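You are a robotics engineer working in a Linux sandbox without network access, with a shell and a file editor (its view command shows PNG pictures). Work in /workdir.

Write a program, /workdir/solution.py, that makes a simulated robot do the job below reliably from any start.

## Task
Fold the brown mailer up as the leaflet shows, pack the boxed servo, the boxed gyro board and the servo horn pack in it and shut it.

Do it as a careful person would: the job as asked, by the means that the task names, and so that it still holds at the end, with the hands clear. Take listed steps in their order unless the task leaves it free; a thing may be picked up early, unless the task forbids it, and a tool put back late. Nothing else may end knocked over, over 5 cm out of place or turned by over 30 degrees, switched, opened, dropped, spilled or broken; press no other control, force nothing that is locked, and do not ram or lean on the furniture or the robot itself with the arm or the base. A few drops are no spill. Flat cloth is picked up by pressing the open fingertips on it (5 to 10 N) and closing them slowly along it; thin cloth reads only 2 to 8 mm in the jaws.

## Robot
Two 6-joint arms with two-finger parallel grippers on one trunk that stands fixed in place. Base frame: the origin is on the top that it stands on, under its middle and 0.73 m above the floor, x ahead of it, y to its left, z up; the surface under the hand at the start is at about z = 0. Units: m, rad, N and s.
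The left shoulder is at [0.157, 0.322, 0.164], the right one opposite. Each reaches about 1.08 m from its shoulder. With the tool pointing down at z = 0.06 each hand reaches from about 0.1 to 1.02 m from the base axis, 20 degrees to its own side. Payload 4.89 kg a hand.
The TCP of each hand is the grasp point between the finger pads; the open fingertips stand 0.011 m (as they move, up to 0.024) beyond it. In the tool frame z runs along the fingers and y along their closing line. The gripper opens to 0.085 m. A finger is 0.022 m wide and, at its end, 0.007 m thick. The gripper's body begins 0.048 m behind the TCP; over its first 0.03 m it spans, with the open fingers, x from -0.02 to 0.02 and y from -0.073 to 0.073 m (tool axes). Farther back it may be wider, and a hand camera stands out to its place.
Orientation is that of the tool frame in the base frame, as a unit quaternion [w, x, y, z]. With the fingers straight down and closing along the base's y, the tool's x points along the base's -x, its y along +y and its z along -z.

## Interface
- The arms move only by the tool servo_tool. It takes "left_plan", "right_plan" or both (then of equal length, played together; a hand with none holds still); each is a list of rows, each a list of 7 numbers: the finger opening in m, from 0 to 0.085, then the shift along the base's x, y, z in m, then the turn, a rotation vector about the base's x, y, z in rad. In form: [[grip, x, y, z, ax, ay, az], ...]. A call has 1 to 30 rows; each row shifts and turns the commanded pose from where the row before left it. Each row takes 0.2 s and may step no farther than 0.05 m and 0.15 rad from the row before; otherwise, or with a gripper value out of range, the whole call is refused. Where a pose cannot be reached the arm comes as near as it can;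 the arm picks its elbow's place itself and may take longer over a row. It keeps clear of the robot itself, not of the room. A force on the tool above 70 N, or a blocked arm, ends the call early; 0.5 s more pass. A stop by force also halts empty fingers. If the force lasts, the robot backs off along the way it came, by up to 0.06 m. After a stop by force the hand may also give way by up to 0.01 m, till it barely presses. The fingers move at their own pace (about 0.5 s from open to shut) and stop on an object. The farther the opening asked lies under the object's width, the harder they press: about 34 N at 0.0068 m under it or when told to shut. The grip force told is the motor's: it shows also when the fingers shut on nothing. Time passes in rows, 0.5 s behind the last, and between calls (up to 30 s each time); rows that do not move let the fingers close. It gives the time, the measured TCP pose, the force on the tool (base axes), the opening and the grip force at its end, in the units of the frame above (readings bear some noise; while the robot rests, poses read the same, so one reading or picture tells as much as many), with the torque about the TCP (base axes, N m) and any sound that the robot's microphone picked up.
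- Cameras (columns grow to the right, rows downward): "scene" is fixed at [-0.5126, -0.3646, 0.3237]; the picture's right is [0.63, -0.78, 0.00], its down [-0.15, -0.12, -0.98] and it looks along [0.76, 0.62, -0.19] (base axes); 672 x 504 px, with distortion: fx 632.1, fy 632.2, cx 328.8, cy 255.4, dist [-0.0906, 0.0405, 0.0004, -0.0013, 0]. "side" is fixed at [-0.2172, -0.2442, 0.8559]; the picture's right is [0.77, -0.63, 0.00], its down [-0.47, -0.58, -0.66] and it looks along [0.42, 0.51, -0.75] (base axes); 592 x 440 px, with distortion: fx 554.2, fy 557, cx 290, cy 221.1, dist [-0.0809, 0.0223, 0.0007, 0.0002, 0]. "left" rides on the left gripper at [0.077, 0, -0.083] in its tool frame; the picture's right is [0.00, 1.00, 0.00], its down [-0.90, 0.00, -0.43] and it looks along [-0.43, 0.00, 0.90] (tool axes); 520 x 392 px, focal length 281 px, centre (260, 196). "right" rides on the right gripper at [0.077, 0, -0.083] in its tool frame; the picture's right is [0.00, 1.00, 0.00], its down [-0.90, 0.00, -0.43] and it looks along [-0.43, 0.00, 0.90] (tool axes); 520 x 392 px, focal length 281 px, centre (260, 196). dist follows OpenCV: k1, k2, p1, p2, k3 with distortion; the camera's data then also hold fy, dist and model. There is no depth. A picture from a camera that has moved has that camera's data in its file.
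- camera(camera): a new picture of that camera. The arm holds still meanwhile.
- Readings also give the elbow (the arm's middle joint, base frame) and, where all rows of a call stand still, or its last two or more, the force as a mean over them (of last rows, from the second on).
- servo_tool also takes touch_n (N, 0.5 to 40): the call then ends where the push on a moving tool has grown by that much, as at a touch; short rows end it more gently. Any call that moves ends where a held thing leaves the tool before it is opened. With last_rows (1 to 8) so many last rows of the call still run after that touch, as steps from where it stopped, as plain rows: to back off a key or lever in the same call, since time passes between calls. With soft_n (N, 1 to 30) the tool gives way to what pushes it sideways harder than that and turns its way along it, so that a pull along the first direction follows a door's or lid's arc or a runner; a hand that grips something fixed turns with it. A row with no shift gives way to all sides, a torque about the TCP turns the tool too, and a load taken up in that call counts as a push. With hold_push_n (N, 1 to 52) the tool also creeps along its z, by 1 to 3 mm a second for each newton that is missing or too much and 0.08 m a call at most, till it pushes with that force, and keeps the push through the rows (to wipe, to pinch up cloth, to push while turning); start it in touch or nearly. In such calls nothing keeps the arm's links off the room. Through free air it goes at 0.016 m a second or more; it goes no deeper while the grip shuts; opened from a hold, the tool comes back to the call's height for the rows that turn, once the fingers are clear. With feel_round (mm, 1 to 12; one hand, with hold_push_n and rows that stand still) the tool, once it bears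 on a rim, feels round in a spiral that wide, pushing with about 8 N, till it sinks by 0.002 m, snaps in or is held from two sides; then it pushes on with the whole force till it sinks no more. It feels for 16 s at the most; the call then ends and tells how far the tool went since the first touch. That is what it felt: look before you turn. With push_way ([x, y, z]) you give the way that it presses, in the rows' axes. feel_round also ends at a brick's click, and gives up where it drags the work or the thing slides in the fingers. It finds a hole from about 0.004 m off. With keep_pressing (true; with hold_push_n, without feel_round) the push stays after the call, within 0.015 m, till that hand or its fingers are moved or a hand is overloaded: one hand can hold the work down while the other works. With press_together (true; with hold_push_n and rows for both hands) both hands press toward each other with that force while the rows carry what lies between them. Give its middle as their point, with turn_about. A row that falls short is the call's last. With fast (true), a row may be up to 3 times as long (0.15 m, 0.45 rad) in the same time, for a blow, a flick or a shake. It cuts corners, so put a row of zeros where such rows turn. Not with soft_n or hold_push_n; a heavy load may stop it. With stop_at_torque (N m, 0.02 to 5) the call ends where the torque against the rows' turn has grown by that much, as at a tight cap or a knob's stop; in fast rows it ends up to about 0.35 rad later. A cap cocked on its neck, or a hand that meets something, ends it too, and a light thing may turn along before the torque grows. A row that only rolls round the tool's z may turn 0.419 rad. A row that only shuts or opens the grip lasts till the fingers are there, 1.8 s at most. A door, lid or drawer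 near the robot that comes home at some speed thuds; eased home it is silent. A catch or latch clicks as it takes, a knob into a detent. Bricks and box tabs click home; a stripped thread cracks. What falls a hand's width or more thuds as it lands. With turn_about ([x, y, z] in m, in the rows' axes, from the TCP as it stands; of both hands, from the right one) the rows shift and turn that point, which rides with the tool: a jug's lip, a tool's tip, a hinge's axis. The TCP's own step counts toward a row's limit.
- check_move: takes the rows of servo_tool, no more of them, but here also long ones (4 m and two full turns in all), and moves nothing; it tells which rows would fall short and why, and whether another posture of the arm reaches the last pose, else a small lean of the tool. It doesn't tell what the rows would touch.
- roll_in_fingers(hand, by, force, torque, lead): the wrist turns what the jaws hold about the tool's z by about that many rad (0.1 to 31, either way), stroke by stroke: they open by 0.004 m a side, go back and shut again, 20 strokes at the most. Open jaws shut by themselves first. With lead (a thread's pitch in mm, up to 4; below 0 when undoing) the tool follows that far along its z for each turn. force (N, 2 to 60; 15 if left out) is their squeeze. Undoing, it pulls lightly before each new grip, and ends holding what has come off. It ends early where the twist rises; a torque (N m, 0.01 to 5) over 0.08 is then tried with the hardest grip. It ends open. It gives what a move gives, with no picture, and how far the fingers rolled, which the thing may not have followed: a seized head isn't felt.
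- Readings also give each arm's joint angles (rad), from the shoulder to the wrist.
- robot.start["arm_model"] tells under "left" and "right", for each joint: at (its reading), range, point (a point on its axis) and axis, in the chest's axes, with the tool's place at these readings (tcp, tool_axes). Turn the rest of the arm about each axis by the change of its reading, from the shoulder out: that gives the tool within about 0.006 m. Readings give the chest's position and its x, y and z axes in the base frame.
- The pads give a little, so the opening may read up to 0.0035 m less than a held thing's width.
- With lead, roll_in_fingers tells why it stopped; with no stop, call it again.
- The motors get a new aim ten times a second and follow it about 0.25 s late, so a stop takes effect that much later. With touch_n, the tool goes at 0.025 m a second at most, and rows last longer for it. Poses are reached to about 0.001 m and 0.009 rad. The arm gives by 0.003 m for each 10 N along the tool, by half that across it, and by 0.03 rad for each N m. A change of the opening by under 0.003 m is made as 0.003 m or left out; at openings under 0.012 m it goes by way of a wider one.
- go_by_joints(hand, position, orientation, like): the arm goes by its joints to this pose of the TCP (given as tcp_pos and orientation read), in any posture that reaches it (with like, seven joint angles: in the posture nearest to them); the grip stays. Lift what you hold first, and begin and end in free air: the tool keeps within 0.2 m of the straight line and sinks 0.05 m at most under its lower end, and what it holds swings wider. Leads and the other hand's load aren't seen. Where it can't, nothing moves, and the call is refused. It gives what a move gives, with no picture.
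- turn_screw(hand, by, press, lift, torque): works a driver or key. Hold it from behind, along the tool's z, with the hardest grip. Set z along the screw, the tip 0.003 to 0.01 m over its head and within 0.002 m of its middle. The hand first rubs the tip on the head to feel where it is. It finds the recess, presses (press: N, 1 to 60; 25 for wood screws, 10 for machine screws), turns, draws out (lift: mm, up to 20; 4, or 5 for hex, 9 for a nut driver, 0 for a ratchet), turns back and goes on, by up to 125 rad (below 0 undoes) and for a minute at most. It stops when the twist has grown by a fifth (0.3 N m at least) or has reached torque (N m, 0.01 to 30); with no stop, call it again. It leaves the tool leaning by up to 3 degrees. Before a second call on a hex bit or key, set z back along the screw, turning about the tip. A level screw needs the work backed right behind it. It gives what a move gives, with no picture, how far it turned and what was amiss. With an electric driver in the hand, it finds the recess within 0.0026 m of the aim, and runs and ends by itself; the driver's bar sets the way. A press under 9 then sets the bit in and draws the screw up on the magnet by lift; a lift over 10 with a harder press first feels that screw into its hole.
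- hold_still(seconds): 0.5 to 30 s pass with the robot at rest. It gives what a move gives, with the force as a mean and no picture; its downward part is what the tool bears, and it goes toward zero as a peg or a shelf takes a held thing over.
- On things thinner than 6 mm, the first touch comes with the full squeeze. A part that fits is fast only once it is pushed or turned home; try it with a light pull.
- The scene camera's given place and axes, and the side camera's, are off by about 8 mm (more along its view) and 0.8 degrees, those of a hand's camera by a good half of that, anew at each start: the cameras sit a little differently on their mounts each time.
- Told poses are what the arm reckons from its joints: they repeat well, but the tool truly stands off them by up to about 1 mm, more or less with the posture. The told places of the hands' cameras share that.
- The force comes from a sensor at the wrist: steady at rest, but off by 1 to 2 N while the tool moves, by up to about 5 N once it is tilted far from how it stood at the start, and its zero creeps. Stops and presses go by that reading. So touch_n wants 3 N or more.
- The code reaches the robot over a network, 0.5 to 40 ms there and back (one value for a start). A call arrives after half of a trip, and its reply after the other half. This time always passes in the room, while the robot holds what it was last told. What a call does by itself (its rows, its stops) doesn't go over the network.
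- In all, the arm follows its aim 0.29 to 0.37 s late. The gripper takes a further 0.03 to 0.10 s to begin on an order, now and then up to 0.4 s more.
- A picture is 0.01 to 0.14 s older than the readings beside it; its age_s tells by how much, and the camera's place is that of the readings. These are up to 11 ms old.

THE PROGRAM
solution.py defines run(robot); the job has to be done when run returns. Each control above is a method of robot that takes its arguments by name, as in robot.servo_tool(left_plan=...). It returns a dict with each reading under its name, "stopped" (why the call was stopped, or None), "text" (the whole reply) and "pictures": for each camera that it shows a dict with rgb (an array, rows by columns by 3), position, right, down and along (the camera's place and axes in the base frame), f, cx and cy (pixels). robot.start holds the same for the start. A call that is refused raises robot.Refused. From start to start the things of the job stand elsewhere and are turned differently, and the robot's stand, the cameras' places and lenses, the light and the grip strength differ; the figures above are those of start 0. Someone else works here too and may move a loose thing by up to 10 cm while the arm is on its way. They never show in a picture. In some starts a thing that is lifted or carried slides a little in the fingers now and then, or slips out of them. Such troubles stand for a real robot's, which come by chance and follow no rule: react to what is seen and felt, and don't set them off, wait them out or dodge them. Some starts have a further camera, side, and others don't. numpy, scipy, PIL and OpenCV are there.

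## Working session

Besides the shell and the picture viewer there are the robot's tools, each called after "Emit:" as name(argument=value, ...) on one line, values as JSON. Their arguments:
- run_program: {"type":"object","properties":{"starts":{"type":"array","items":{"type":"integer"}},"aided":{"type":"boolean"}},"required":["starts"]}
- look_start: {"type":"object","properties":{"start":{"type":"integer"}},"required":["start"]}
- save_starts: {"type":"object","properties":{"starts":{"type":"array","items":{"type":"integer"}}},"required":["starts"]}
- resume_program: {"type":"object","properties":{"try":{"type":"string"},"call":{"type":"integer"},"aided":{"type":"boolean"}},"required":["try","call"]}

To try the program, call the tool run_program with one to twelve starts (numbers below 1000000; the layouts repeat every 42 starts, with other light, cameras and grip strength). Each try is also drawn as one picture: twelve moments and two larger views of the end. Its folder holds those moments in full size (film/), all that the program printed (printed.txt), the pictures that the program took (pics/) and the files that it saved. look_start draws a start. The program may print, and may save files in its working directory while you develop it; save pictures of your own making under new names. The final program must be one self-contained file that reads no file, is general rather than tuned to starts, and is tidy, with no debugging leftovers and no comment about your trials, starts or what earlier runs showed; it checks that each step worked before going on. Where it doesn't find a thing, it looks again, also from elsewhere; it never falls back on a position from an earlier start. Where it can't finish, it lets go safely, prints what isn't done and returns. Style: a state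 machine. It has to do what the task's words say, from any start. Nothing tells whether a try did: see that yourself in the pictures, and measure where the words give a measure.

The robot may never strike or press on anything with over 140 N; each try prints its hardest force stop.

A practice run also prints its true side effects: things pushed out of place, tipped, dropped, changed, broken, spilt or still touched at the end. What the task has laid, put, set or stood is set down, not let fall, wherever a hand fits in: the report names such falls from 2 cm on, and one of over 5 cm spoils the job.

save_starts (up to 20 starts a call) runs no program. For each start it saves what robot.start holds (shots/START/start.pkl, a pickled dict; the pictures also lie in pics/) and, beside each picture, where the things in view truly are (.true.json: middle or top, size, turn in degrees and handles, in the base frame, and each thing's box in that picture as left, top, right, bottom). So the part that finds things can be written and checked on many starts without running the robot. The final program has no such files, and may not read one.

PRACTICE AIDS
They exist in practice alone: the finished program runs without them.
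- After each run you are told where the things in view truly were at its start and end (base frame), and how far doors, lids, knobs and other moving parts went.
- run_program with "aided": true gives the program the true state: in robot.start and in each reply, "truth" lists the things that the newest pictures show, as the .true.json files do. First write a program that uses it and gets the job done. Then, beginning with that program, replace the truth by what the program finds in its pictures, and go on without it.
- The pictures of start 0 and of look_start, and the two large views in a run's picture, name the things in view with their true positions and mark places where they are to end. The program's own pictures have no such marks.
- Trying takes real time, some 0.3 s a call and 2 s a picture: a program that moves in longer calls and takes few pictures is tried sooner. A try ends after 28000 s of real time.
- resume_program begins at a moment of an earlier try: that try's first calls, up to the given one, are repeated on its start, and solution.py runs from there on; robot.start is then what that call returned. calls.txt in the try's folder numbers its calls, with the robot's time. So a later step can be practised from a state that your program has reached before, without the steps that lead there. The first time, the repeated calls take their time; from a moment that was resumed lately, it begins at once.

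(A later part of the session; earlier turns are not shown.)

```bash
cd /workdir && cat parts/p1_geometry.py parts/p2_arms.py
```

```text
"""Fold a mailer, pack three boxed parts in it and shut it, with two arms.

Lengths are in metres in the base frame. Places on the mailer are in millimetres in its own
frame: X to its right, Y toward the lid, Z up, from the middle of its base.
"""
import heapq
import itertools
from collections import Counter, namedtuple
from functools import cached_property, lru_cache

import cv2
import numpy as np
from scipy.linalg import block_diag
from scipy.optimize import least_squares
from scipy.spatial import cKDTree
from scipy.spatial.distance import cdist
from scipy.spatial.transform import Rotation

MM = 0.001
DEG = np.pi / 180
UP = np.array([0.0, 0.0, 1.0])
HANDS = ("left", "right")
FAR_AWAY = np.array([[9.0, 9.0, 9.0]])


class Trouble(Exception):
    """A step did not work."""


class NoWay(Trouble):
    """No plan was found for a step."""


# ---------------------------------------------------------------- geometry

def unit(v):
    v = np.asarray(v, float)
    return v / np.linalg.norm(v)


def turn(rotvec):
    return cv2.Rodrigues(np.asarray(rotvec, float))[0]


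def turn_between(first, second):
    return Rotation.from_matrix(second @ first.T).as_rotvec()


def wrap(angle):
    return (angle + np.pi) % (2 * np.pi) - np.pi


def heading(angle):
    return np.array([np.cos(angle), np.sin(angle), 0.0])


def other(hand):
    return "left" if hand == "right" else "right"


def tool_axes(camera_side, lean=0.0, toward=0.0):
    """Fingers down with the camera toward one heading, then the wrist leant toward another."""
    x = heading(camera_side)
    upright = np.column_stack([x, np.cross(-UP, x), -UP])
    return turn(lean * heading(toward + np.pi / 2)) @ upright


def dots(a, b, step):
    count = max(2, int(np.ceil(np.linalg.norm(np.subtract(b, a)) / step)) + 1)
    return np.linspace(a, b, count)


def lifted(flat, height):
    return np.column_stack([flat, np.full(len(flat), height)])


def thinned(points, step):
    return np.unique(np.round(points / step), axis=0) * step


class Placed:
    """A thing that lies on the table, with a frame of its own."""

    def __init__(self, centre, yaw):
        self.centre = np.array([centre[0], centre[1], 0.0])
        self.yaw = float(yaw)

    @cached_property
    def axes(self):
        return turn(self.yaw * UP)

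    def world(self, points):
        return self.centre + np.asarray(points, float) @ self.axes.T * MM

    def local(self, points):
        return (np.asarray(points, float) - self.centre) @ self.axes / MM

    def place(self, pose):
        """A pose of its own frame, in the base frame."""
        return self.centre + self.axes @ pose[0], self.axes @ pose[1]

    def apart(self, another):
        """How far it lies from another place, with a turn counted as the way of a point 17 cm out."""
        return np.hypot(np.linalg.norm(self.centre - another.centre), 0.17 * wrap(self.yaw - another.yaw))


def fill_outline(outline, step):
    """Points along the rim of a polygon and on a grid within it."""
    outline = np.asarray(outline, np.float32)
    rim = [dots(a, b, step)[:-1] for a, b in zip(outline, np.roll(outline, -1, 0))]
    low, high = outline.min(0), outline.max(0)
    grid = [(x, y) for x in np.arange(low[0], high[0], step) for y in np.arange(low[1], high[1], step)
            if cv2.pointPolygonTest(outline, (float(x), float(y)), True) > step / 2]
    return np.vstack(rim + [np.reshape(grid, (-1, 2))])


# ---------------------------------------------------------------- the mailer

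CARD = 3.0
WALL_Y = 56.5
EAR_X = 90.0
SIDE_X = 93.2
TOP_X = 156.3
INNER_X = 163.1
LID_Y = 119.6
WING_X = 82.0
FLAP_Y = 229.1
FRONT_EDGE = -118.5
FLAP_EDGE = 285.0
SIDE_EDGE = 222.0


def mirrored(half):
    return half + [(-x, y) for x, y in reversed(half)]


def panel_table():
    """Each panel's parent, a point of its crease, the way it extends and its flat outline."""
    table = {
        "base": (None, (0, 0), (0, 0), mirrored([(SIDE_X, -WALL_Y), (SIDE_X, WALL_Y)])),
        "front": ("base", (0, -WALL_Y), (0, -1),
                  mirrored([(3, -109), (8, -112.5), (10, FRONT_EDGE), (EAR_X, FRONT_EDGE), (EAR_X, -WALL_Y)])),
        "back": ("base", (0, WALL_Y), (0, 1), mirrored([(EAR_X, WALL_Y), (EAR_X, LID_Y)])),
        "lid": ("back", (0, LID_Y), (0, 1), mirrored([(WING_X, LID_Y), (WING_X, FLAP_Y)])),
        "flap": ("lid", (0, FLAP_Y), (0, 1),
                 mirrored([(77, FLAP_Y), (77, 265), (75, 274), (68, 282), (57, FLAP_EDGE)])),
    }
    ear = [(EAR_X, 59), (137, 59), (140, 62), (140, 102), (117, 115), (EAR_X, 117)]
    wing = [(WING_X, 120.5), (100, 126), (113, 136), (125, 150), (135, 166), (135, 203), (WING_X, 222)]
    for side, s in (("left", -1), ("right", 1)):
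        for name, parent, crease, outline in (
                ("front ear", "front", EAR_X, [(x, -y) for x, y in ear]),
                ("back ear", "back", EAR_X, ear),
                ("wing", "lid", WING_X, wing),
                ("outer", "base", SIDE_X, [(SIDE_X, -57.5), (TOP_X, -57.5), (TOP_X, 57.5), (SIDE_X, 57.5)]),
                ("top", side + " outer", TOP_X, [(TOP_X, -53.5), (INNER_X, -53.5), (INNER_X, 53.5), (TOP_X, 53.5)]),
                ("inner", side + " top", INNER_X, [(INNER_X, -53.5), (SIDE_EDGE, -51), (SIDE_EDGE, 51), (INNER_X, 53.5)])):
            table[f"{side} {name}"] = (parent, (s * crease, 0), (s, 0), [(s * x, y) for x, y in outline])
    return table


PANELS = panel_table()
PANEL_DOTS = {name: fill_outline(panel[3], 10.0) for name, panel in PANELS.items()}
SIDES = {"left": -1, "right": 1}


def side_panels(side):
    return tuple(f"{side} {name}" for name in ("outer", "top", "inner"))


def boxed_in(side):
    """The folds that stand square once this side wall is locked."""
    return "front", "back", f"{side} front ear", f"{side} back ear", *side_panels(side)


def is_rolled(folds, side):
    return min(folds[name] for name in side_panels(side)) > 75


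def is_flat(folds):
    return max(folds.values()) < 5


def loose_folds(folds):
    """The folds that may have changed unnoticed."""
    fixed = [name for side in SIDES if is_rolled(folds, side) for name in boxed_in(side)]
    return ["front"] if is_flat(folds) else [name for name in PANELS if name not in fixed]


def panel_frames(folds):
    """For fold angles in degrees, the turn and shift that take each panel from flat to its place."""
    frames = {}
    for name, (parent, crease, way, _) in PANELS.items():
        if parent is None:
            frames[name] = (np.eye(3), np.zeros(3))
            continue
        pivot = np.array([*crease, CARD / 2])
        fold = turn(np.array([way[1], -way[0], 0.0]) * folds.get(name, 0.0) * DEG)
        axes, shift = frames[parent]
        frames[name] = (axes @ fold, axes @ (pivot - fold @ pivot) + shift)
    return frames


def on_panel(folds, name, flat_point):
    axes, shift = panel_frames(folds)[name]
    return axes @ np.asarray(flat_point, float) + shift


def card_dots(folds, without=()):
    """Points all over the folded panels, in the mailer's frame."""
    frames = panel_frames(folds)
    return np.vstack([lifted(flat, CARD / 2) @ frames[name][0].T + frames[name][1]
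                      for name, flat in PANEL_DOTS.items() if name not in without])


class Mailer(Placed):
    """Where the mailer lies and how far each crease is folded."""

    def __init__(self, centre, yaw, folds=None):
        super().__init__(centre, yaw)
        self.folds = {name: 0.0 for name in PANELS} | dict(folds or {})

    def bent(self, folds):
        return Mailer(self.centre, self.yaw, self.folds | folds)

    def cloud(self):
        return self.world(card_dots(self.folds))


# ---------------------------------------------------------------- the boxed parts

# Each part's size in mm, and its range of hues in degrees (warm is 0, green 90).
PARTS = {
    "servo horn pack": ((50, 36, 17), (33, 66)),
    "boxed gyro board": ((54, 38, 17), (70, 135)),
    "boxed servo": ((58, 42, 20), (150, 220)),
}
BOX_CORNERS = np.array([(x, y, z) for x in np.linspace(-0.5, 0.5, 5) for y in np.linspace(-0.5, 0.5, 4) for z in (0.0, 1.0)])


class Part(Placed):
    """A boxed part that lies with its length along its own X."""

    def __init__(self, name, centre, yaw):
        super().__init__(centre, yaw)
        self.name = name

    def cloud(self):
        return self.world(BOX_CORNERS * PARTS[self.name][0])


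# ---------------------------------------------------------------- the arms' build

SHOULDER = np.array([0.06, -0.42, 0.164])
MIRROR = np.diag([1.0, -1.0, 1.0])
UPPER_ARM, FOREARM, WRIST_SIDE, WRIST_LINK, TOOL_LENGTH = 0.425, 0.392, 0.134, 0.1, 0.242
JOINT_LOW = np.array([-2.9, -1.55, 0.2, -1.05, 0.3, -2.98])
JOINT_HIGH = np.array([2.9, 1.85, 2.8, 4.65, 2.84, 2.98])
CAMERA_PLACE = np.array([0.077, 0.0, -0.083])
CAMERA_AXES = np.column_stack([[0, 1, 0], unit([-0.9026, 0, -0.4305]), unit([-0.4305, 0, 0.9026])])
WIDE_OPEN = 0.085


def foot_of(hand):
    return SHOULDER * [1, -1 if hand == "left" else 1, 0]


def tip_length(opening):
    """How far the fingertips stand beyond the TCP."""
    return np.sqrt(0.0575 ** 2 - (opening / 2 - 0.0057) ** 2) - 0.033


def tip_pose(tip, axes, opening=0.0):
    """The TCP pose that puts the middle between the fingertips at tip."""
    return np.asarray(tip) - axes[:, 2] * tip_length(opening), axes


def solve_joints(hand, pose):
    """Joint angles for a TCP pose with the elbow up, or None."""
    place, axes = pose
    if hand == "left":
        place, axes = MIRROR @ place, MIRROR @ axes @ MIRROR
    z = axes[:, 2]
    wrist = place - TOOL_LENGTH * z - SHOULDER
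    reach = np.hypot(wrist[0], wrist[1])
    if reach < WRIST_SIDE + 0.03:
        return None
    pan = wrap(np.arctan2(wrist[1], wrist[0]) - np.arcsin(WRIST_SIDE / reach))
    ahead, aside = heading(pan), heading(pan + np.pi / 2)
    bend = np.arccos(np.clip(z @ aside, -0.999, 0.999))
    link = np.cross(z, aside) / np.sin(bend)
    end = wrist - WRIST_LINK * link
    out, high = end @ ahead, end[2]
    cosine = (out ** 2 + high ** 2 - UPPER_ARM ** 2 - FOREARM ** 2) / (2 * UPPER_ARM * FOREARM)
    if abs(cosine) > 1:
        return None
    elbow = np.arccos(cosine)
    lift = np.arctan2(out, high) - np.arctan2(FOREARM * np.sin(elbow), UPPER_ARM + FOREARM * cosine)
    pitch = (lift + elbow - np.arctan2(-link[2], link @ ahead) + 1.335) % (2 * np.pi) - 1.335
    roll = np.arctan2(np.cross(axes[:, 0], link) @ z, -link @ axes[:, 0])
    joints = np.array([pan, lift, elbow, pitch, bend, roll])
    return joints if np.all((joints > JOINT_LOW) & (joints < JOINT_HIGH)) else None


def skeleton(hand, joints):
    """The TCP pose, and the rows shoulder, sideways axis, elbow, forearm's end, wrist centre."""
    pan, lift, elbow, pitch, bend, roll = joints
    ahead, aside = heading(pan), heading(pan + np.pi / 2)

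    def raised(angle):
        return np.sin(angle) * ahead + np.cos(angle) * UP

    middle = SHOULDER + UPPER_ARM * raised(lift)
    end = middle + FOREARM * raised(lift + elbow)
    link = raised(lift + elbow - pitch + np.pi / 2)
    across = raised(lift + elbow - pitch + np.pi)
    wrist = end + WRIST_SIDE * aside + WRIST_LINK * link
    z = np.cos(bend) * aside + np.sin(bend) * across
    normal = np.sin(bend) * aside - np.cos(bend) * across
    x = -np.cos(roll) * link + np.sin(roll) * normal
    y = np.sin(roll) * link + np.cos(roll) * normal
    place, axes = wrist + TOOL_LENGTH * z, np.column_stack([x, y, z])
    bones = np.array([SHOULDER, aside, middle, end, wrist])
    if hand == "left":
        return (MIRROR @ place, MIRROR @ axes @ MIRROR), bones @ MIRROR
    return (place, axes), bones


def balls(a, b, radius, step):
    centres = dots(a, b, step)
    return np.column_stack([centres, np.full(len(centres), radius)])


@lru_cache(maxsize=None)
def hand_balls(opening_mm):
    """The gripper and its camera as balls (x, y, z, radius) in the tool frame."""
    half, tip = opening_mm * MM / 2, tip_length(opening_mm * MM)
    swing = 0.699 - np.arcsin((half - 0.0057) / 0.0575)
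    crank = (0.0306 + 0.0317 * np.cos(swing - 0.119), -0.0835 + 0.0317 * np.sin(swing - 0.119))
    knuckle = (half + 0.0255, tip - 0.051)
    parts = [balls((0, 0, -0.138), (0, 0, -0.102), 0.0385, 0.018),
             balls((0.083, -0.011, -0.093), (0.083, 0.011, -0.093), 0.018, 0.011),
             balls((0.05, 0, -0.1), (0.05, 0, -0.12), 0.018, 0.02)]
    parts += [balls((-0.042, y, -0.09), (-0.042, y, -0.11), 0.015, 0.02) for y in (-0.01, 0.01)]
    for x, a, b, radius in (
            (0.007, (half + 0.0035, tip - 0.004), (half + 0.0035, tip - 0.036), 0.004),
            (0.006, (half + 0.006, tip - 0.036), knuckle, 0.007),
            (0.006, knuckle, crank, 0.007),
            (0.006, crank, (0.0306, -0.0835), 0.008),
            (0.012, (0.0132, -0.0775), (half + 0.0065, tip - 0.0445), 0.0075)):
        parts += [balls((u * x, v * a[0], a[1]), (u * x, v * b[0], b[1]), radius, 0.011)
                  for u in (-1, 1) for v in (-1, 1)]
    return np.vstack(parts)


def place_hand(pose, opening):
    shape = hand_balls(round(opening / MM))
    return np.column_stack([pose[0] + shape[:, :3] @ pose[1].T, shape[:, 3]])


def spread(a, b, radius, count):
    share = np.linspace(0, 1, count)[:, None]
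    return np.hstack([a + share * (b - a), np.full((count, 1), radius)])


class Body:
    """One arm in one posture, as groups of balls."""

    def __init__(self, hand, joints, opening):
        pose, (shoulder, aside, middle, end, wrist) = skeleton(hand, joints)
        z = pose[1][:, 2]
        self.joints = joints
        self.outreach = np.cross(wrist - shoulder, aside)[2] * (1 if hand == "right" else -1)
        self.upper = np.vstack([spread(shoulder - 0.1 * UP, shoulder + 0.02 * UP, 0.061, 5),
                                spread(shoulder + 0.038 * aside, shoulder + 0.158 * aside, 0.061, 5),
                                spread(shoulder + 0.138 * aside, middle + 0.138 * aside, 0.052, 14)])
        self.fore = np.vstack([spread(middle + 0.027 * aside, middle + 0.147 * aside, 0.056, 5),
                               spread(middle + 0.007 * aside, end + 0.007 * aside, 0.041, 14)])
        self.wrist = np.vstack([spread(end - 0.013 * aside, end + WRIST_SIDE * aside, 0.041, 7),
                                spread(end + WRIST_SIDE * aside, wrist, 0.041, 5),
                                spread(wrist - 0.02 * z, wrist + 0.1 * z, 0.041, 6)])
        self.hand = place_hand(pose, opening)
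        self.links = np.vstack([self.fore, self.wrist])
        self.moving = np.vstack([self.links, self.hand])
        self.arm = np.vstack([self.upper, self.links])
        self.whole = np.vstack([self.arm, self.hand])

    def gaps(self):
        """The room to itself, the pole, the table and the walls, beyond the margins to keep."""
        flat, radii = self.whole[:, :2], self.whole[:, 3:]
        return {
            "joints": 0.15 * np.minimum(self.joints - JOINT_LOW, JOINT_HIGH - self.joints).min() - 0.01,
            "outreach": self.outreach - 0.11,
            "itself": min(gap(np.vstack([self.wrist, self.hand]), self.upper) - 0.04, gap(self.hand, self.fore) - 0.02),
            "pole": gap(self.moving, POLE) - 0.008,
            "table": (self.links[:, 2] - self.links[:, 3]).min() - 0.02,
            "room": min((flat - radii - ROOM_LOW).min(), (ROOM_HIGH - flat - radii).min()),
        }

    def gaps_to(self, near):
        return {
            "arm": min(gap(self.whole, near.upper) - 0.04, gap(self.upper, near.moving) - 0.04,
                       gap(self.moving, near.links) - 0.025, gap(self.links, near.hand) - 0.025),
            "hand": gap(self.hand, near.hand) - 0.008,
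        }


def gap(a, b):
    return (cdist(a[:, :3], b[:, :3]) - a[:, 3:] - b[:, 3]).min()


def clearance(tree, shape):
    """The room between balls and a tree of points."""
    return min(1.0, (tree.query(shape[:, :3], distance_upper_bound=0.15)[0] - shape[:, 3]).min())


POLE = np.vstack([balls((0, 0, 0.01), (0, 0, 0.065), 0.056, 0.02), balls((0, 0, 0.1), (-0.167, 0, 0.8), 0.028, 0.02)])
ROOM_LOW, ROOM_HIGH = np.array([-0.33, -0.92]), np.array([0.67, 0.8])


# Postures in which an arm waits: facing ahead, inward or outward.
RESTS = np.array([(pan, lift, elbow, lift + elbow, np.pi / 2, 0.0)
                  for pan, lift, elbow in ((-0.1, -0.3, 1.25), (1.25, -0.55, 1.42), (-1.0, -0.45, 1.33))])
RESTING = {hand: [Body(hand, joints, WIDE_OPEN) for joints in RESTS] for hand in HANDS}
SWINGING = np.vstack([Body(hand, RESTS[0] + [pan, 0.3, 0, 0, 0, 0], WIDE_OPEN).upper[5:13]
                      for hand in HANDS for pan in (0.0, 0.3, 0.6, 0.9, 1.2)])
JOINT_WEIGHT = np.array([0.7, 0.7, 0.55, 0.3, 0.28, 0.1])


class Surroundings:
    """Tells how much room a travelling arm has, beyond the margins that it should keep."""

    def __init__(self, hand, opening, neighbour, cloud, margin):
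        self.hand, self.opening, self.neighbour, self.margin = hand, opening, neighbour, margin
        self.tree = cKDTree(cloud)

    def gaps(self, joints):
        body = Body(self.hand, joints, self.opening)
        return {**body.gaps(), **body.gaps_to(self.neighbour),
                "low": (body.hand[:, 2] - body.hand[:, 3]).min() - self.margin,
                "things": clearance(self.tree, body.whole) - self.margin}

    def room(self, joints):
        return -1.0 if joints is None else min(self.gaps(joints).values())


def line(a, b, weights, step):
    return np.linspace(a, b, int(np.linalg.norm((b - a) * weights) / step) + 2)


def plan_path(gaps, start, goal, weights, low, high, rounds):
    """States that lead from start to goal with no gap shut (two trees grown together), or None."""
    rng = np.random.default_rng(1)
    at_goal = gaps(goal)
    allowed = {name: min(0.0, value - 0.001, at_goal[name] - 0.001) for name, value in gaps(start).items()}

    def clear(state):
        return all(value >= allowed.get(name, 0.0) for name, value in gaps(state).items())

    def free(a, b):
        return all(clear(state) for state in rng.permutation(line(a, b, weights, 0.012)[1:]))

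    def grow(tree, aim, far):
        distances = np.linalg.norm((np.array([node for node, _ in tree]) - aim) * weights, axis=1)
        nearest = int(np.argmin(distances))
        node = tree[nearest][0]
        new = node + min(1.0, far / max(distances[nearest], 1e-6)) * (aim - node)
        if not free(node, new):
            return None
        tree.append((new, nearest))
        return new

    def branch(tree):
        nodes, index = [], len(tree) - 1
        while index is not None:
            node, index = tree[index]
            nodes.append(node)
        return nodes

    if free(start, goal):
        return [start, goal]
    trees = [[(start, None)], [(goal, None)]]
    for count in range(rounds):
        new = grow(trees[count % 2], rng.uniform(low, high), 0.12)
        if new is not None and grow(trees[1 - count % 2], new, np.inf) is not None:
            path = branch(trees[0])[::-1] + branch(trees[1])[1:]
            break
    else:
        return None
    path = [path[0]] + [state for a, b in zip(path, path[1:]) for state in line(a, b, weights, 0.06)[1:]]
    short = [start]
    while len(path) > 1:
        skip = next(k for k in range(len(path) - 1, 0, -1) if k == 1 or free(path[0], path[k]))
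        path = path[skip:]
        short.append(path[0])
    return short


def plan_travel(space, start, goal):
    """TCP poses that take an arm from one posture to another through free space, or None."""
    slack = np.array([0.4, 0.6, 0.6, 0.6, 0.5, 0.6])
    low = np.maximum(np.minimum(start, goal) - slack, JOINT_LOW)
    high = np.minimum(np.maximum(start, goal) + slack, JOINT_HIGH)
    path = plan_path(space.gaps, start, goal, JOINT_WEIGHT, low, high, 2000)
    return path and [skeleton(space.hand, joints)[0]
                     for a, b in zip(path, path[1:]) for joints in (*line(a, b, JOINT_WEIGHT, 0.035)[1:], b)]


# ---------------------------------------------------------------- driving the arms

class Arms:
    """Moves the hands and keeps the newest readings."""

    def __init__(self, robot):
        self.robot = robot
        self.reading = robot.start
        self.grip = {hand: WIDE_OPEN for hand in HANDS}
        self.aim = {hand: self.pose(hand) for hand in HANDS}
        self.clicks = 0

    def keep(self, reading):
        self.reading = reading
        self.clicks += sum(row.count("click") for row in reading["text"].splitlines() if row.startswith("heard"))

    def pose(self, hand):
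        w, x, y, z = self.reading[hand + "_orientation"]
        return np.array(self.reading[hand + "_tcp_pos"]), Rotation.from_quat([x, y, z, w]).as_matrix()

    def opening(self, hand):
        return float(np.clip(self.reading[hand + "_opening"], 0.0, WIDE_OPEN))

    def tip(self, hand):
        place, axes = self.pose(hand)
        return place + axes[:, 2] * tip_length(self.opening(hand))

    def force(self, hand):
        return np.array(self.reading[hand + "_wrist_force"])

    def squeezes(self, hand):
        return self.reading[hand + "_finger_force"] > 3

    def joints(self, hand):
        return np.delete(self.reading[hand + "_joint angles"], 2)

    def body(self, hand):
        return Body(hand, self.joints(hand), self.opening(hand))

    def play(self, hand, rows, **options):
        """Runs rows of (opening, shift, turn); tells whether they ran without a stop."""
        plan = [[float(opening), *map(float, shift), *map(float, rotvec)] for opening, shift, rotvec in rows]
        for first in range(0, len(plan), 30):
            try:
                self.keep(self.robot.servo_tool(**{hand + "_plan": plan[first:first + 30]}, **options))
            except self.robot.Refused as refusal:
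                self.aim[hand] = self.pose(hand)
                raise Trouble(f"a move was refused: {refusal}") from refusal
            if self.reading["stopped"] or options:
                self.aim[hand] = self.pose(hand)
            if self.reading["stopped"]:
                return False
        return True

    def follow(self, hand, poses, step=0.02, openings=None, **options):
        """Goes through the poses in straight rows of at most this step."""
        rows, (place, axes) = [], self.aim[hand]
        for index, pose in enumerate(poses):
            if openings is not None:
                self.grip[hand] = openings[index]
            shift, rotvec = pose[0] - place, turn_between(axes, pose[1])
            count = int(max(np.linalg.norm(shift) / step, np.linalg.norm(rotvec) / min(0.14, 12 * step))) + 1
            rows += [(self.grip[hand], shift / count, rotvec / count)] * count
            place, axes = self.aim[hand] = pose
        return self.play(hand, rows, **options)

    def shift(self, hand, by, step=0.02, **options):
        place, axes = self.aim[hand]
        return self.follow(hand, [(place + by, axes)], step, **options)

    def stand(self, hand, rows=2, **options):
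        return self.play(hand, [(self.grip[hand], np.zeros(3), np.zeros(3))] * rows, **options)

    def set_grip(self, hand, opening, rows=2):
        if abs(opening - self.grip[hand]) > 1e-4:
            self.grip[hand] = opening
            self.stand(hand, rows)

    def miss(self, hand, pose):
        place, axes = self.pose(hand)
        return np.linalg.norm(place - pose[0]) + 0.1 * np.linalg.norm(turn_between(axes, pose[1]))

    def wait(self, seconds):
        self.keep(self.robot.hold_still(seconds=float(seconds)))

    def travel(self, hand, pose, cloud, margin=0.02):
        """Goes to a pose along a planned way through free space; tells whether it got there without a stop."""
        goal = solve_joints(hand, pose)
        space = Surroundings(hand, max(self.opening(hand), self.grip[hand]), self.body(other(hand)), cloud, margin)
        poses = None if goal is None else plan_travel(space, self.joints(hand), goal)
        if poses is None:
            raise Trouble(f"there is no free way for the {hand} hand")
        self.aim[hand] = self.pose(hand)
        return self.follow(hand, poses, 0.048) and self.miss(hand, pose) < 0.006
```

```bash
cd /workdir && cat parts/p3_strokes.py
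```

```text
# ---------------------------------------------------------------- strokes, in the mailer's own frame

WALKING_GAP = 0.05
FINGER_WIDTH, FINGER_THICK = 0.022, 0.007
PINCH_OPEN = 0.03
FRONT_TOP, FIRST_LIFT, BACK_LIFT, BACK_TOP = 146, 95, 132, 140
GRIP_HEIGHT = 5.0
PACKING_LEAN = 8


class Stroke:
    """A way for one hand: named parts, each a list of (pose, opening, folds reached there)."""

    def __init__(self, folds, touches, **notes):
        self.folds, self.touches, self.notes = folds, touches, notes
        self.parts = {}

    def add(self, part, pose, opening=0.0, folds=None):
        self.parts.setdefault(part, []).append((pose, opening, {**self.folds, **(folds or {})}))

    def come(self, pose, opening, *offsets):
        """The approach: from the first offset (mm) through the others to the pose."""
        for offset in (*offsets, (0, 0, 0)):
            self.add("come", (pose[0] + np.multiply(offset, MM), pose[1]), opening)

    def leave(self, key, *offsets):
        pose, opening, folds = key
        for offset in offsets:
            self.add("leave", (pose[0] + np.multiply(offset, MM), pose[1]), opening, folds)

    @cached_property
    def spot(self):
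        """Tells a hold from other holds."""
        place, axes = self.parts["come"][-1][0]
        return tuple(np.round([*place, *axes.flat], 4))

    @cached_property
    def samples(self):
        """Keys that lie about 3 cm apart, with the ends of all parts."""
        kept = []
        for keys in self.parts.values():
            for key in keys:
                far = not kept or np.linalg.norm(key[0][0] - kept[-1][0][0]) + 0.25 * np.linalg.norm(
                    turn_between(key[0][1], kept[-1][0][1])) > 0.03
                if far or key is keys[-1]:
                    kept.append(key)
        return kept


def tool(camera_side, lean=0.0, toward=0.0, sx=1, sy=1):
    """Tool axes from degrees, mirrored in X or Y where sx or sy is negative."""
    return np.diag([sx, sy, 1]) @ tool_axes(camera_side * DEG, lean * DEG, toward * DEG) @ np.diag([1, sx * sy, 1])


def between(first, last, share):
    return np.add(first, share * np.subtract(last, first))


def steps(first, last, step):
    return np.linspace(first, last, int(abs(last - first) / step) + 2)


def touch_pose(folds, panel, flat, axes, opening=0.0, off=0.0):
    """The pose in which the fingertips' nearest corner or edge lies on a panel's outer face."""
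    frame, shift = panel_frames(folds)[panel]
    into = frame[:, 2]
    sizes = np.array([FINGER_WIDTH / 2, FINGER_THICK + opening / 2])
    corner = axes[:, :2] @ (sizes * np.clip(into @ axes[:, :2] / 0.15, -1, 1))
    return tip_pose((frame @ [*flat, -off] + shift) * MM - corner, axes, opening)


def edge_pose(contact, inward, upright, finger, engaged, pitch, roll=0.0, yaw=0.0):
    """The pose in which one finger's side bears on a card's edge, some mm above its tip."""
    along = np.cross(UP, inward)
    tilt = turn(UP * yaw * DEG) @ turn(inward * roll * DEG) @ turn(-along * pitch * DEG)
    offset = finger * (WALKING_GAP + FINGER_THICK) / 2 * along + FINGER_WIDTH / 2 * inward + engaged * MM * UP
    return tip_pose(contact - tilt @ offset, tilt @ upright, WALKING_GAP)


# The two fingers take turns to bear on the edge and lift it, while the free one reaches lower:
# (finger, mm of it below the edge, height of the edge, pitch, roll, yaw), and the rows to get there.
WALK = [((1, 3, 3, 0, 0, -3), 0), ((1, 3, 11.5, 0, 8, -3), 4), ((1, 3, 11.5, 0, 8, 0), 2), ((-1, 11, 11.5, 0, 8, 0), 0),
        ((-1, 11, 11.5, 0, 8, 3), 2), ((-1, 11, 20, 0, -8, 3), 6), ((-1, 11, 20, 0, -8, 0), 2), ((1, 19, 20, 0, -8, 0), 0),
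        ((1, 19, 20, 0, -8, -3), 2), ((1, 19, 21, 0, 0, -3), 3), ((1, 19, 21, 0, 0, 0), 2), ((1, 19, 30, 25, 0, 0), 6)]


def raising(folds, panel, touches, reach, top, camera, pitch):
    """Lifts a flat panel by the edge that lies reach mm from its crease and folds it to an angle."""
    _, crease, way, _ = PANELS[panel]
    outward = np.array([*way, 0.0])
    along = np.cross(UP, -outward)
    hinge = np.array([*crease, 0.0])
    bearing = np.arctan2(way[1], way[0])
    upright = tool_axes(bearing + camera * DEG)
    stroke = Stroke(folds, touches, inward=-outward)

    def on_edge(finger, engaged, high, *tilts):
        spot = hinge + np.sqrt(reach ** 2 - (high - CARD) ** 2) * outward + high * UP
        return edge_pose(spot * MM + finger * (WALKING_GAP + FINGER_THICK) / 2 * along, -outward, upright,
                         finger, engaged, *tilts)

    def pose_at(angle):
        lean = np.interp(angle, [35, 65], [25, pitch])
        if angle + lean < 90:
            return on_edge(0, 19, CARD + (reach - 1.5) * np.sin(angle * DEG), lean)
        return touch_pose({**folds, panel: angle}, panel, (hinge + (reach - 17) * outward)[:2],
                          turn(-along * lean * DEG) @ upright, WALKING_GAP)

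    start = np.arcsin(27 / reach) / DEG
    if folds[panel] > start + 3:
        start = folds[panel] - 3
        first = pose_at(start)
        stroke.come((first[0] + 12 * outward * MM, first[1]), WALKING_GAP, 10 * outward + 70 * UP)
    else:
        first = on_edge(*WALK[0][0])
        stroke.come((first[0] + (9 * outward + 8 * UP) * MM, first[1]), WALKING_GAP, 70 * UP)
        stroke.add("felt", first, WALKING_GAP)
        for (before, _), (after, rows) in zip(WALK, WALK[1:]):
            for row in range(rows):
                stroke.add("walk", on_edge(*between(before, after, (row + 1) / rows)), WALKING_GAP)
    for angle in steps(start, top, 5)[1:]:
        stroke.add("fold", pose_at(angle), WALKING_GAP, {panel: angle})
    for key in stroke.parts["fold"][-2::-1]:
        if key[2][panel] > sprung_back(top) - 8:
            stroke.add("back", *key)
    last = stroke.parts["back"][-1]
    stroke.leave((last[0], last[1], {panel: sprung_back(top)}), 15 * outward, 20 * outward + 60 * UP)
    return stroke


def sprung_back(angle):
    """The angle at which a crease rests after it was held at this one."""
    return 0.64 * angle - 7


def front_strokes(folds):
    touches = ("front", "left front ear", "right front ear")
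    return [raising(folds, "front", touches, -FRONT_EDGE - WALL_Y, FRONT_TOP, camera, pitch)
            for camera, pitch in ((0, 0), (0, 25), (180, 0), (180, 25))]


def back_strokes(folds, top):
    return [raising(folds, "back", ("lid", "flap"), FLAP_EDGE - WALL_Y, top, camera, pitch)
            for pitch in (25, 5) for camera in (0, 180)]


def lift_strokes(folds, side):
    return [raising(folds, side + " outer", side_panels(side), SIDE_EDGE - SIDE_X, 80, camera, pitch)
            for camera, pitch in ((0, 10), (180, 10))]


def sweeping(folds, panel, flat, top, axes_at, come, leave, sink=0.0):
    """Pushes an upright panel round its crease with the shut fingertips, and then some mm straight down."""
    stroke = Stroke(folds, (panel,))
    start, rest = folds[panel], sprung_back(top + sink)
    stroke.come(touch_pose(folds, panel, flat, axes_at(start / top), off=9), 0.0, *come)
    for angle in steps(start, top, 8):
        pose = touch_pose({**folds, panel: angle}, panel, flat, axes_at(angle / top))
        stroke.add("fold", pose, 0.0, {panel: angle})
    if sink:
        stroke.add("fold", (pose[0] - sink * MM * UP, pose[1]), 0.0, {panel: top + 0.7 * sink})
    for key in stroke.parts["fold"][-2::-1]:
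        if key[2][panel] > rest - 10:
            stroke.add("back", *key)
    last = stroke.parts["back"][-1]
    stroke.leave((last[0], 0.0, {panel: rest}), *leave)
    return stroke


def back_press_strokes(folds, sink):
    """Folds the raised back wall far forward, close to its crease, so that the lid's own crease takes no load."""
    start = folds["back"]

    def axes_at(angle, camera, last, toward):
        lean = np.interp(angle, [start, 125], [115 - start + 12 * (camera != 90), last])
        return tool(camera, lean, toward)

    return [sweeping(folds, "back", (0, WALL_Y + 50), BACK_TOP, lambda share: axes_at(share * BACK_TOP, *style),
                     [(0, 50, 45)], [(0, 15, 5), (0, 55, 45)], sink)
            for style in ((90, 20, 90), (90, 0, 90), (0, 20, 90), (180, 20, 90), (0, 0, 90), (180, 0, 90))]


def back_ear_strokes(folds, side):
    s = SIDES[side]
    wall = turn([(folds["back"] - 90) * DEG, 0, 0])
    styles = [((315, 45, 5), (250, 30, -60)), ((270, 55, -10), (270, 30, -60)), ((270, 45, 5), (240, 25, -40)),
              ((270, 45, -20), (240, 25, -40)), ((45, 45, -20), (20, 45, -35)), ((90, 55, 5), (50, 45, -35))]
    return [sweeping(folds, side + " back ear", (s * 128, WALL_Y + 13), 162,
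                     lambda share: wall @ tool(*between(first, last, share), s),
                     [(s * 60, 0, 25), (s * 30, 0, 0)], [(s * 20, -5, 5), (s * 50, -10, 50)])
            for first, last in styles]


def front_ear_strokes(folds, side):
    s = SIDES[side]
    styles = [((270, 15, -30), (270, 15, 20)), ((270, 15, -30), (270, 30, -10)), ((225, 15, -30), (225, 15, 20)),
              ((315, 30, -20), (300, 15, 10)), ((90, 30, -70), (90, 30, -10))]
    return [sweeping(folds, side + " front ear", (s * 126, -WALL_Y - 18), 160,
                     lambda share: tool(*between(first, last, share), s),
                     [(s * 10, -5, 70), (0, -5, 0)], [(s * 10, 0, 5), (s * 20, 0, 70)])
            for first, last in styles]


def upright_strokes(folds, side):
    """Pushes the back wall forward, by the root of a wing, till its ears stand on the base."""
    s = SIDES[side]
    wing = side + " wing"
    strokes = []
    start = min(folds["back"], 80) - 3
    for camera, lean in ((270, 28), (315, 28), (0, 28), (90, 28), (180, 38), (45, 28)):
        axes = tool(camera, lean, 35, s)
        stroke = Stroke(folds, (wing,))

        def pose_at(back, lid=0.0, off=0.0):
            return touch_pose({**folds, "back": back, "lid": lid}, wing, (s * 104, LID_Y + 68), axes, off=off)

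        stroke.come(pose_at(start, off=10), 0.0, (s * 45, 25, 50))
        for back, lid in [(back, 0) for back in steps(start, 91, 5)] + [(91, 6)]:
            stroke.add("fold", pose_at(back, lid), 0.0, {"back": max(back, folds["back"]), "lid": lid})
        for back in (91, 88, 85, 82, 78):
            stroke.add("back", pose_at(back), 0.0, {"back": max(back, 87)})
        stroke.leave(stroke.parts["back"][-1], (s * 45, 25, 50))
        strokes.append(stroke)
    return strokes


def roll_strokes(folds, side):
    """One finger rolls the inner wall over the ears while the other backs the outer wall, or first rights a sprung one."""
    s = SIDES[side]
    names = side_panels(side)
    strokes = []
    for camera, lean in ((270, 8), (270, 22)):
        axes = tool(camera, lean, 270)
        stroke = Stroke(folds, (*names, side + " front ear", side + " back ear"))

        def spot_at(angles, radius):
            return on_panel({**folds, **dict(zip(names, angles))}, names[2], (s * (INNER_X + radius), -4, 0))

        def key_at(angles, radius, opening=WALKING_GAP, finger_edge=FINGER_THICK):
            spot = spot_at(angles, radius)
            if sum(angles) < 90:
                spot[0] = spot_at(angles, SIDE_EDGE - INNER_X)[0]
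            pose = tip_pose(spot * MM + [s * (opening / 2 + finger_edge), 0, 0], axes, opening)
            return pose, opening, {**folds, **dict(zip(names, angles))}

        def backing(outer, opening, off=0.0):
            tilt, bent = turn([0, s * 18 * DEG, 0]), {**folds, names[0]: outer}
            spot = on_panel(bent, names[0], (s * (TOP_X - 10), -4, 0)) + [s * off, 0, 0]
            return tip_pose(spot * MM - tilt[:, 0] * s * opening / 2, tilt @ axes, opening), opening, bent

        start = [folds[name] for name in names]
        if start[1] > 20:
            stroke.come(*backing(start[0], 0.08, 16)[:2], (s * 10, 0, 80))
            for outer, opening in [(outer, 0.08) for outer in steps(start[0], 89, 8)] + [(89, 0.06), (89, 0.045)]:
                stroke.add("fold", *backing(outer, opening))
        else:
            first = key_at(start, 42)[0]
            stroke.come((first[0] + [s * 0.015, 0, -0.004], axes), WALKING_GAP, (s * 10, 0, 70))
            for share in steps(0, 1, 0.2)[1:]:
                stroke.add("fold", *key_at(between(start, (88, 8, 8), share), 42))
            for top, inner, radius in ((20, 10, 40), (32, 12, 36), (45, 12, 32), (58, 12, 30), (70, 12, 30), (80, 14, 32)):
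                stroke.add("fold", *key_at((90, top, inner), radius))
        for inner, radius in ((14, 36), (28, 39), (40, 44), (52, 48), (61, 50), (69, 50), (76, 49), (83, 48), (88, 48)):
            opening = (SIDE_X + 2 - s * spot_at((90, 90, inner), radius)[0]) * MM
            stroke.add("shut", *key_at((90, 90, inner), radius, opening, 0.0))
        last = stroke.parts["shut"][-1]
        stroke.leave((last[0], PINCH_OPEN, last[2]), (0, 0, 0), -75 * axes[:, 2])
        for high in (88, 74):
            stroke.add("seat", tip_pose(np.array([s * 88, 0, high]) * MM, tool(camera, lean - 8, 270)), 0.0, last[2])
        strokes.append(stroke)
    return strokes


def wing_strokes(folds, side):
    """One finger folds a wing over while the other backs the lid."""
    s = SIDES[side]
    wing = side + " wing"
    strokes = []
    for camera, lean in ((0, 50), (0, 62), (180, 68)):
        axes = tool(camera, lean, 0, s)
        corner = FINGER_WIDTH / 2 * np.array([s * np.cos(lean * DEG), 0, -np.sin(lean * DEG)])
        stroke = Stroke(folds, (wing, "lid"))
        lid_back = on_panel(folds, "lid", (0, LID_Y + 60, 0))[1]

        def key_at(angle, off=0.0):
            depth = np.interp(angle, [90, 150], [43, 37])
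            spot = on_panel({**folds, wing: angle}, wing, (s * (WING_X + depth), LID_Y + 62, -off))
            opening = WALKING_GAP if angle < 90 else min(WALKING_GAP, (lid_back - spot[1]) * MM)
            behind = opening / 2 + FINGER_THICK * np.clip((95 - angle) / 10, 0, 1)
            return tip_pose(spot * MM + corner + [0, behind, 0], axes, opening), opening, {wing: angle}

        stroke.come(key_at(0, 12)[0], WALKING_GAP, (s * 45, 0, 45))
        for angle in steps(0, 152, 8):
            stroke.add("fold", *key_at(angle))
        for angle in (135, 120, 105, 90, 78):
            stroke.add("back", *key_at(angle))
        last = stroke.parts["back"][-1]
        stroke.leave((last[0], last[1], {wing: 90}), (s * 15, 0, 5), (s * 50, 0, 50))
        strokes.append(stroke)
    return strokes


def flap_strokes(folds):
    """Takes the upright flap loosely between the fingers and bends it forward."""
    strokes = []
    for camera, x in ((0, 0), (180, 0), (0, 25), (180, -25)):
        stroke = Stroke(folds, ("lid", "flap"))

        def key_at(flap, opening=0.004):
            bent = {"lid": 90 - folds["back"] - flap / 9, "flap": flap}
            axes = turn([(flap - flap / 9) * DEG, 0, 0]) @ tool(camera)
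            return tip_pose(on_panel({**folds, **bent}, "flap", (x, FLAP_Y + 12, CARD / 2)) * MM, axes, opening), opening, bent

        stroke.come(key_at(0, PINCH_OPEN)[0], PINCH_OPEN, 75 * UP)
        for flap in steps(0, 80, 6):
            stroke.add("fold", *key_at(flap))
        for flap in (65, 50, 40):
            stroke.add("back", *key_at(flap))
        last = key_at(40, PINCH_OPEN)
        stroke.leave(last, (0, 0, 0), -65 * last[0][1][:, 2])
        strokes.append(stroke)
    return strokes


# The lid's fold, the flap's fold and the forward lean of the hand that brings them there.
TUCK = [(0, 42, -10), (3, 55, -8), (8, 66, -4), (14, 76, 0), (22, 86, 5), (31, 95, 10), (40, 104, 16), (47, 111, 21),
        (53, 114, 25), (58, 114, 27), (62, 113, 28)]


def lid_strokes(folds):
    """Bends the flap under while the lid comes down, puts it in behind the front wall and presses the lid home."""
    strokes = []
    for camera, x in ((0, 0), (180, 0), (0, 25), (180, -25)):
        stroke = Stroke(folds, ("lid", "flap"))

        def key_at(lid, flap, lean, off=0.0):
            bent = {"lid": lid + 90 - folds["back"], "flap": flap}
            radius = 45 - FINGER_THICK * np.clip((lid + flap - 90 - lean) / 9, -1, 1)
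            axes = turn([lean * DEG, 0, 0]) @ tool(camera)
            return touch_pose({**folds, **bent}, "flap", (x, FLAP_Y + radius), axes, off=off), 0.0, bent

        stroke.come(key_at(*TUCK[0], off=14)[0], 0.0, (0, 10, 40))
        for angles in TUCK:
            stroke.add("fold", *key_at(*angles))
        last = stroke.parts["fold"][-1]
        for offset in ((0, -6, 1), (0, -14, 6), (0, -20, 55)):
            stroke.add("back", (last[0][0] + np.multiply(offset, MM), last[0][1]), 0.0, last[2])
        for lid, off in ((67, 15), (67, 0), (73, 0), (79, 0), (84, 0), (88, 0)):
            bent = {"lid": lid, "flap": 180 - lid}
            stroke.add("shut", touch_pose({**folds, **bent}, "lid", (x, FLAP_Y - 18), tool(camera), off=off), 0.0, bent)
        stroke.leave(stroke.parts["shut"][-1], 70 * UP)
        strokes.append(stroke)
    return strokes


def grasp_stroke(name, camera, lean, toward):
    """Takes a part between the fingers or sets it down, in the part's own frame."""
    span = PARTS[name][0][1 if camera % 180 == 0 else 0] * MM
    stroke = Stroke({}, (), span=span, lean=lean)
    high = GRIP_HEIGHT * MM + FINGER_WIDTH / 2 * np.sin(lean * DEG)
    stroke.come(tip_pose(high * UP, tool(camera, lean, toward), span), span + 0.024, 85 * UP, 30 * UP)
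    return stroke


def packing_grasps(name):
    return [grasp_stroke(name, camera, PACKING_LEAN, camera) for camera in (0, 180)]


def any_grasps(name):
    return [grasp_stroke(name, camera, lean, camera + back) for lean in (0, 22, 45) for camera in (0, 180, 90, 270)
            for back in ((0, 180) if lean else (0,))]


def packing_strokes(folds, name, x, end):
    """Sets a part down in the mailer at x, with its length along Y, and pushes it along to end."""
    grasp = packing_grasps(name)[0]
    span = grasp.notes["span"]
    place, axes = Placed((x * MM, -0.003), 270 * DEG).place(grasp.parts["come"][-1][0])
    stroke = Stroke(folds, (), span=span)
    stroke.come((place + CARD * MM * UP, axes), span, (0, -5, 100), (0, 0, 30), (0, 0, 12))
    stroke.leave((stroke.parts["come"][-1][0], span + 0.008, folds), (0, 0, 25), (0, -5, 85))
    if end != x:
        behind = np.sign(x - end) * (span / 2 + FINGER_THICK) / MM
        for spot, high in ((x + 1.3 * behind, 45), (x + 1.3 * behind, 10), (end + behind, 10), (x + behind, 10), (x + behind, 95)):
            stroke.add("push", tip_pose(np.array([spot, -3, high]) * MM, axes))
    return [stroke]


# Places on the flat blank's rim where a fingertip can push, each with the heading into the card.
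PUSH_SPOTS = [((s * x, y), 90 + s * (inward - 90)) for s in (-1, 1) for x, y, inward in (
    (30, FRONT_EDGE, 90), (75, FRONT_EDGE, 90), (140, -88, 180), (172, -53, 90), (204, -52, 90), (SIDE_EDGE + 2, -32, 180),
    (SIDE_EDGE + 2, 32, 180), (204, 52, 270), (172, 53, 270), (140, 88, 180), (135, 185, 180), (110, 212, 250),
    (77, 252, 180), (36, FLAP_EDGE, 270))]
PUSH_STYLES = [(camera, lean, toward) for lean, toward in ((0, 0), (25, 0), (25, 90), (25, 270)) for camera in (0, 90, 180, 270)]
BLANK_MIDDLE, BLANK_RADIUS = np.array([0.0, 40.0, 0.0]), 125.0


def slid(blank, spot, bearing, length):
    """Where the flat blank gets to when a spot of it is pushed some mm, toward a bearing that turns with it."""
    arm, force = np.array([*spot, 0.0]) - BLANK_MIDDLE, heading(bearing * DEG)
    spin = np.cross(arm, force)[2] / BLANK_RADIUS ** 2
    way = length / np.linalg.norm(force + spin * np.cross(UP, arm))
    angle = spin * way
    middle = BLANK_MIDDLE + way * np.sinc(angle / 2 / np.pi) * heading(bearing * DEG + angle / 2)
    return Mailer(blank.world(middle - turn(angle * UP) @ BLANK_MIDDLE), blank.yaw + angle, blank.folds)


@lru_cache(maxsize=None)
def pushing(spot, inward, style, veer=0, length=0):
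    """Slides the flat blank by its rim with the shut fingertips, which rest on the table."""
    camera, lean, toward = style
    axes, into = tool(inward + camera, lean, inward + toward), heading(inward * DEG)
    sizes = np.array([FINGER_WIDTH / 2, FINGER_THICK])
    tip = np.array([*spot, 0.0]) * MM - into * (sizes @ np.abs(into @ axes[:, :2])) + UP * (sizes @ np.abs(axes[2, :2]))
    pose = tip_pose(tip, axes)
    stroke = Stroke({}, ())
    stroke.come((pose[0] + (9 * UP - 8 * into) * MM, axes), 0.0, 65 * UP)
    if length:
        for way in steps(0, length, 15):
            stroke.add("push", slid(Mailer((0, 0), 0), spot, inward + veer, way).place(pose))
        stroke.leave(stroke.parts["push"][-1], 3 * UP - 3 * into, 70 * UP - 3 * into)
    return stroke


def pressing(folds, spot, touches, axes, force, opening=0.0):
    """Holds the mailer down with the fingertips."""
    stroke = Stroke(folds, touches, press=force)
    pose = tip_pose(np.multiply(spot, MM), axes, opening)
    stroke.come((pose[0] + 0.012 * UP, axes), opening, -80 * axes[:, 2])
    stroke.add("hold", (pose[0] + 0.002 * UP, axes), opening)
    return stroke


def pinching(folds, x, lean, camera):
    """Holds the mailer by its front wall."""
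    stroke = Stroke(folds, ("front",))
    axes = tool(camera, lean, 0)
    pose = tip_pose(np.array([x, -WALL_Y, 36]) * MM, axes, CARD * MM)
    stroke.come(pose, 0.04, -70 * axes[:, 2])
    stroke.add("hold", pose, CARD * MM)
    return stroke


def carrying_strokes(folds):
    return [pinching(folds, x, lean, camera) for x, lean in ((0, 0), (30, 20), (-30, -20)) for camera in (0, 180)]


def base_holds(folds):
    return [pressing(folds, (s * x, 35, CARD), ("base",), tool(camera, lean, toward, s), 30)
            for x, camera, lean, toward in ((45, 90, 35, 90), (45, 45, 35, 45), (0, 135, 20, 45)) for s in SIDES.values()]


def side_holds(folds):
    return [pressing(folds, (s * 148, -22, CARD), (side + " outer",), tool(camera, lean, toward, s), 35)
            for camera, lean, toward in ((20, 30, 20), (-20, 30, -20), (50, 30, 50), (320, 42, 50))
            for side, s in SIDES.items()]


def front_holds(folds, side):
    """Holds that leave this side free."""
    s = SIDES[side]
    return [pinching(folds, -s * x, -s * lean, camera)
            for x, lean in ((50, 15), (55, 0), (55, 28)) for camera in (90 + 90 * s, 90 - 90 * s)]


def top_holds(folds):
    """Holds on the top of a finished side wall."""
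    return [pressing(folds, (s * 99, y, 65), side_panels(side), tool(0, 20, 0, s), 28, 0.045)
            for y in (-10, 10) for side, s in SIDES.items()]
```

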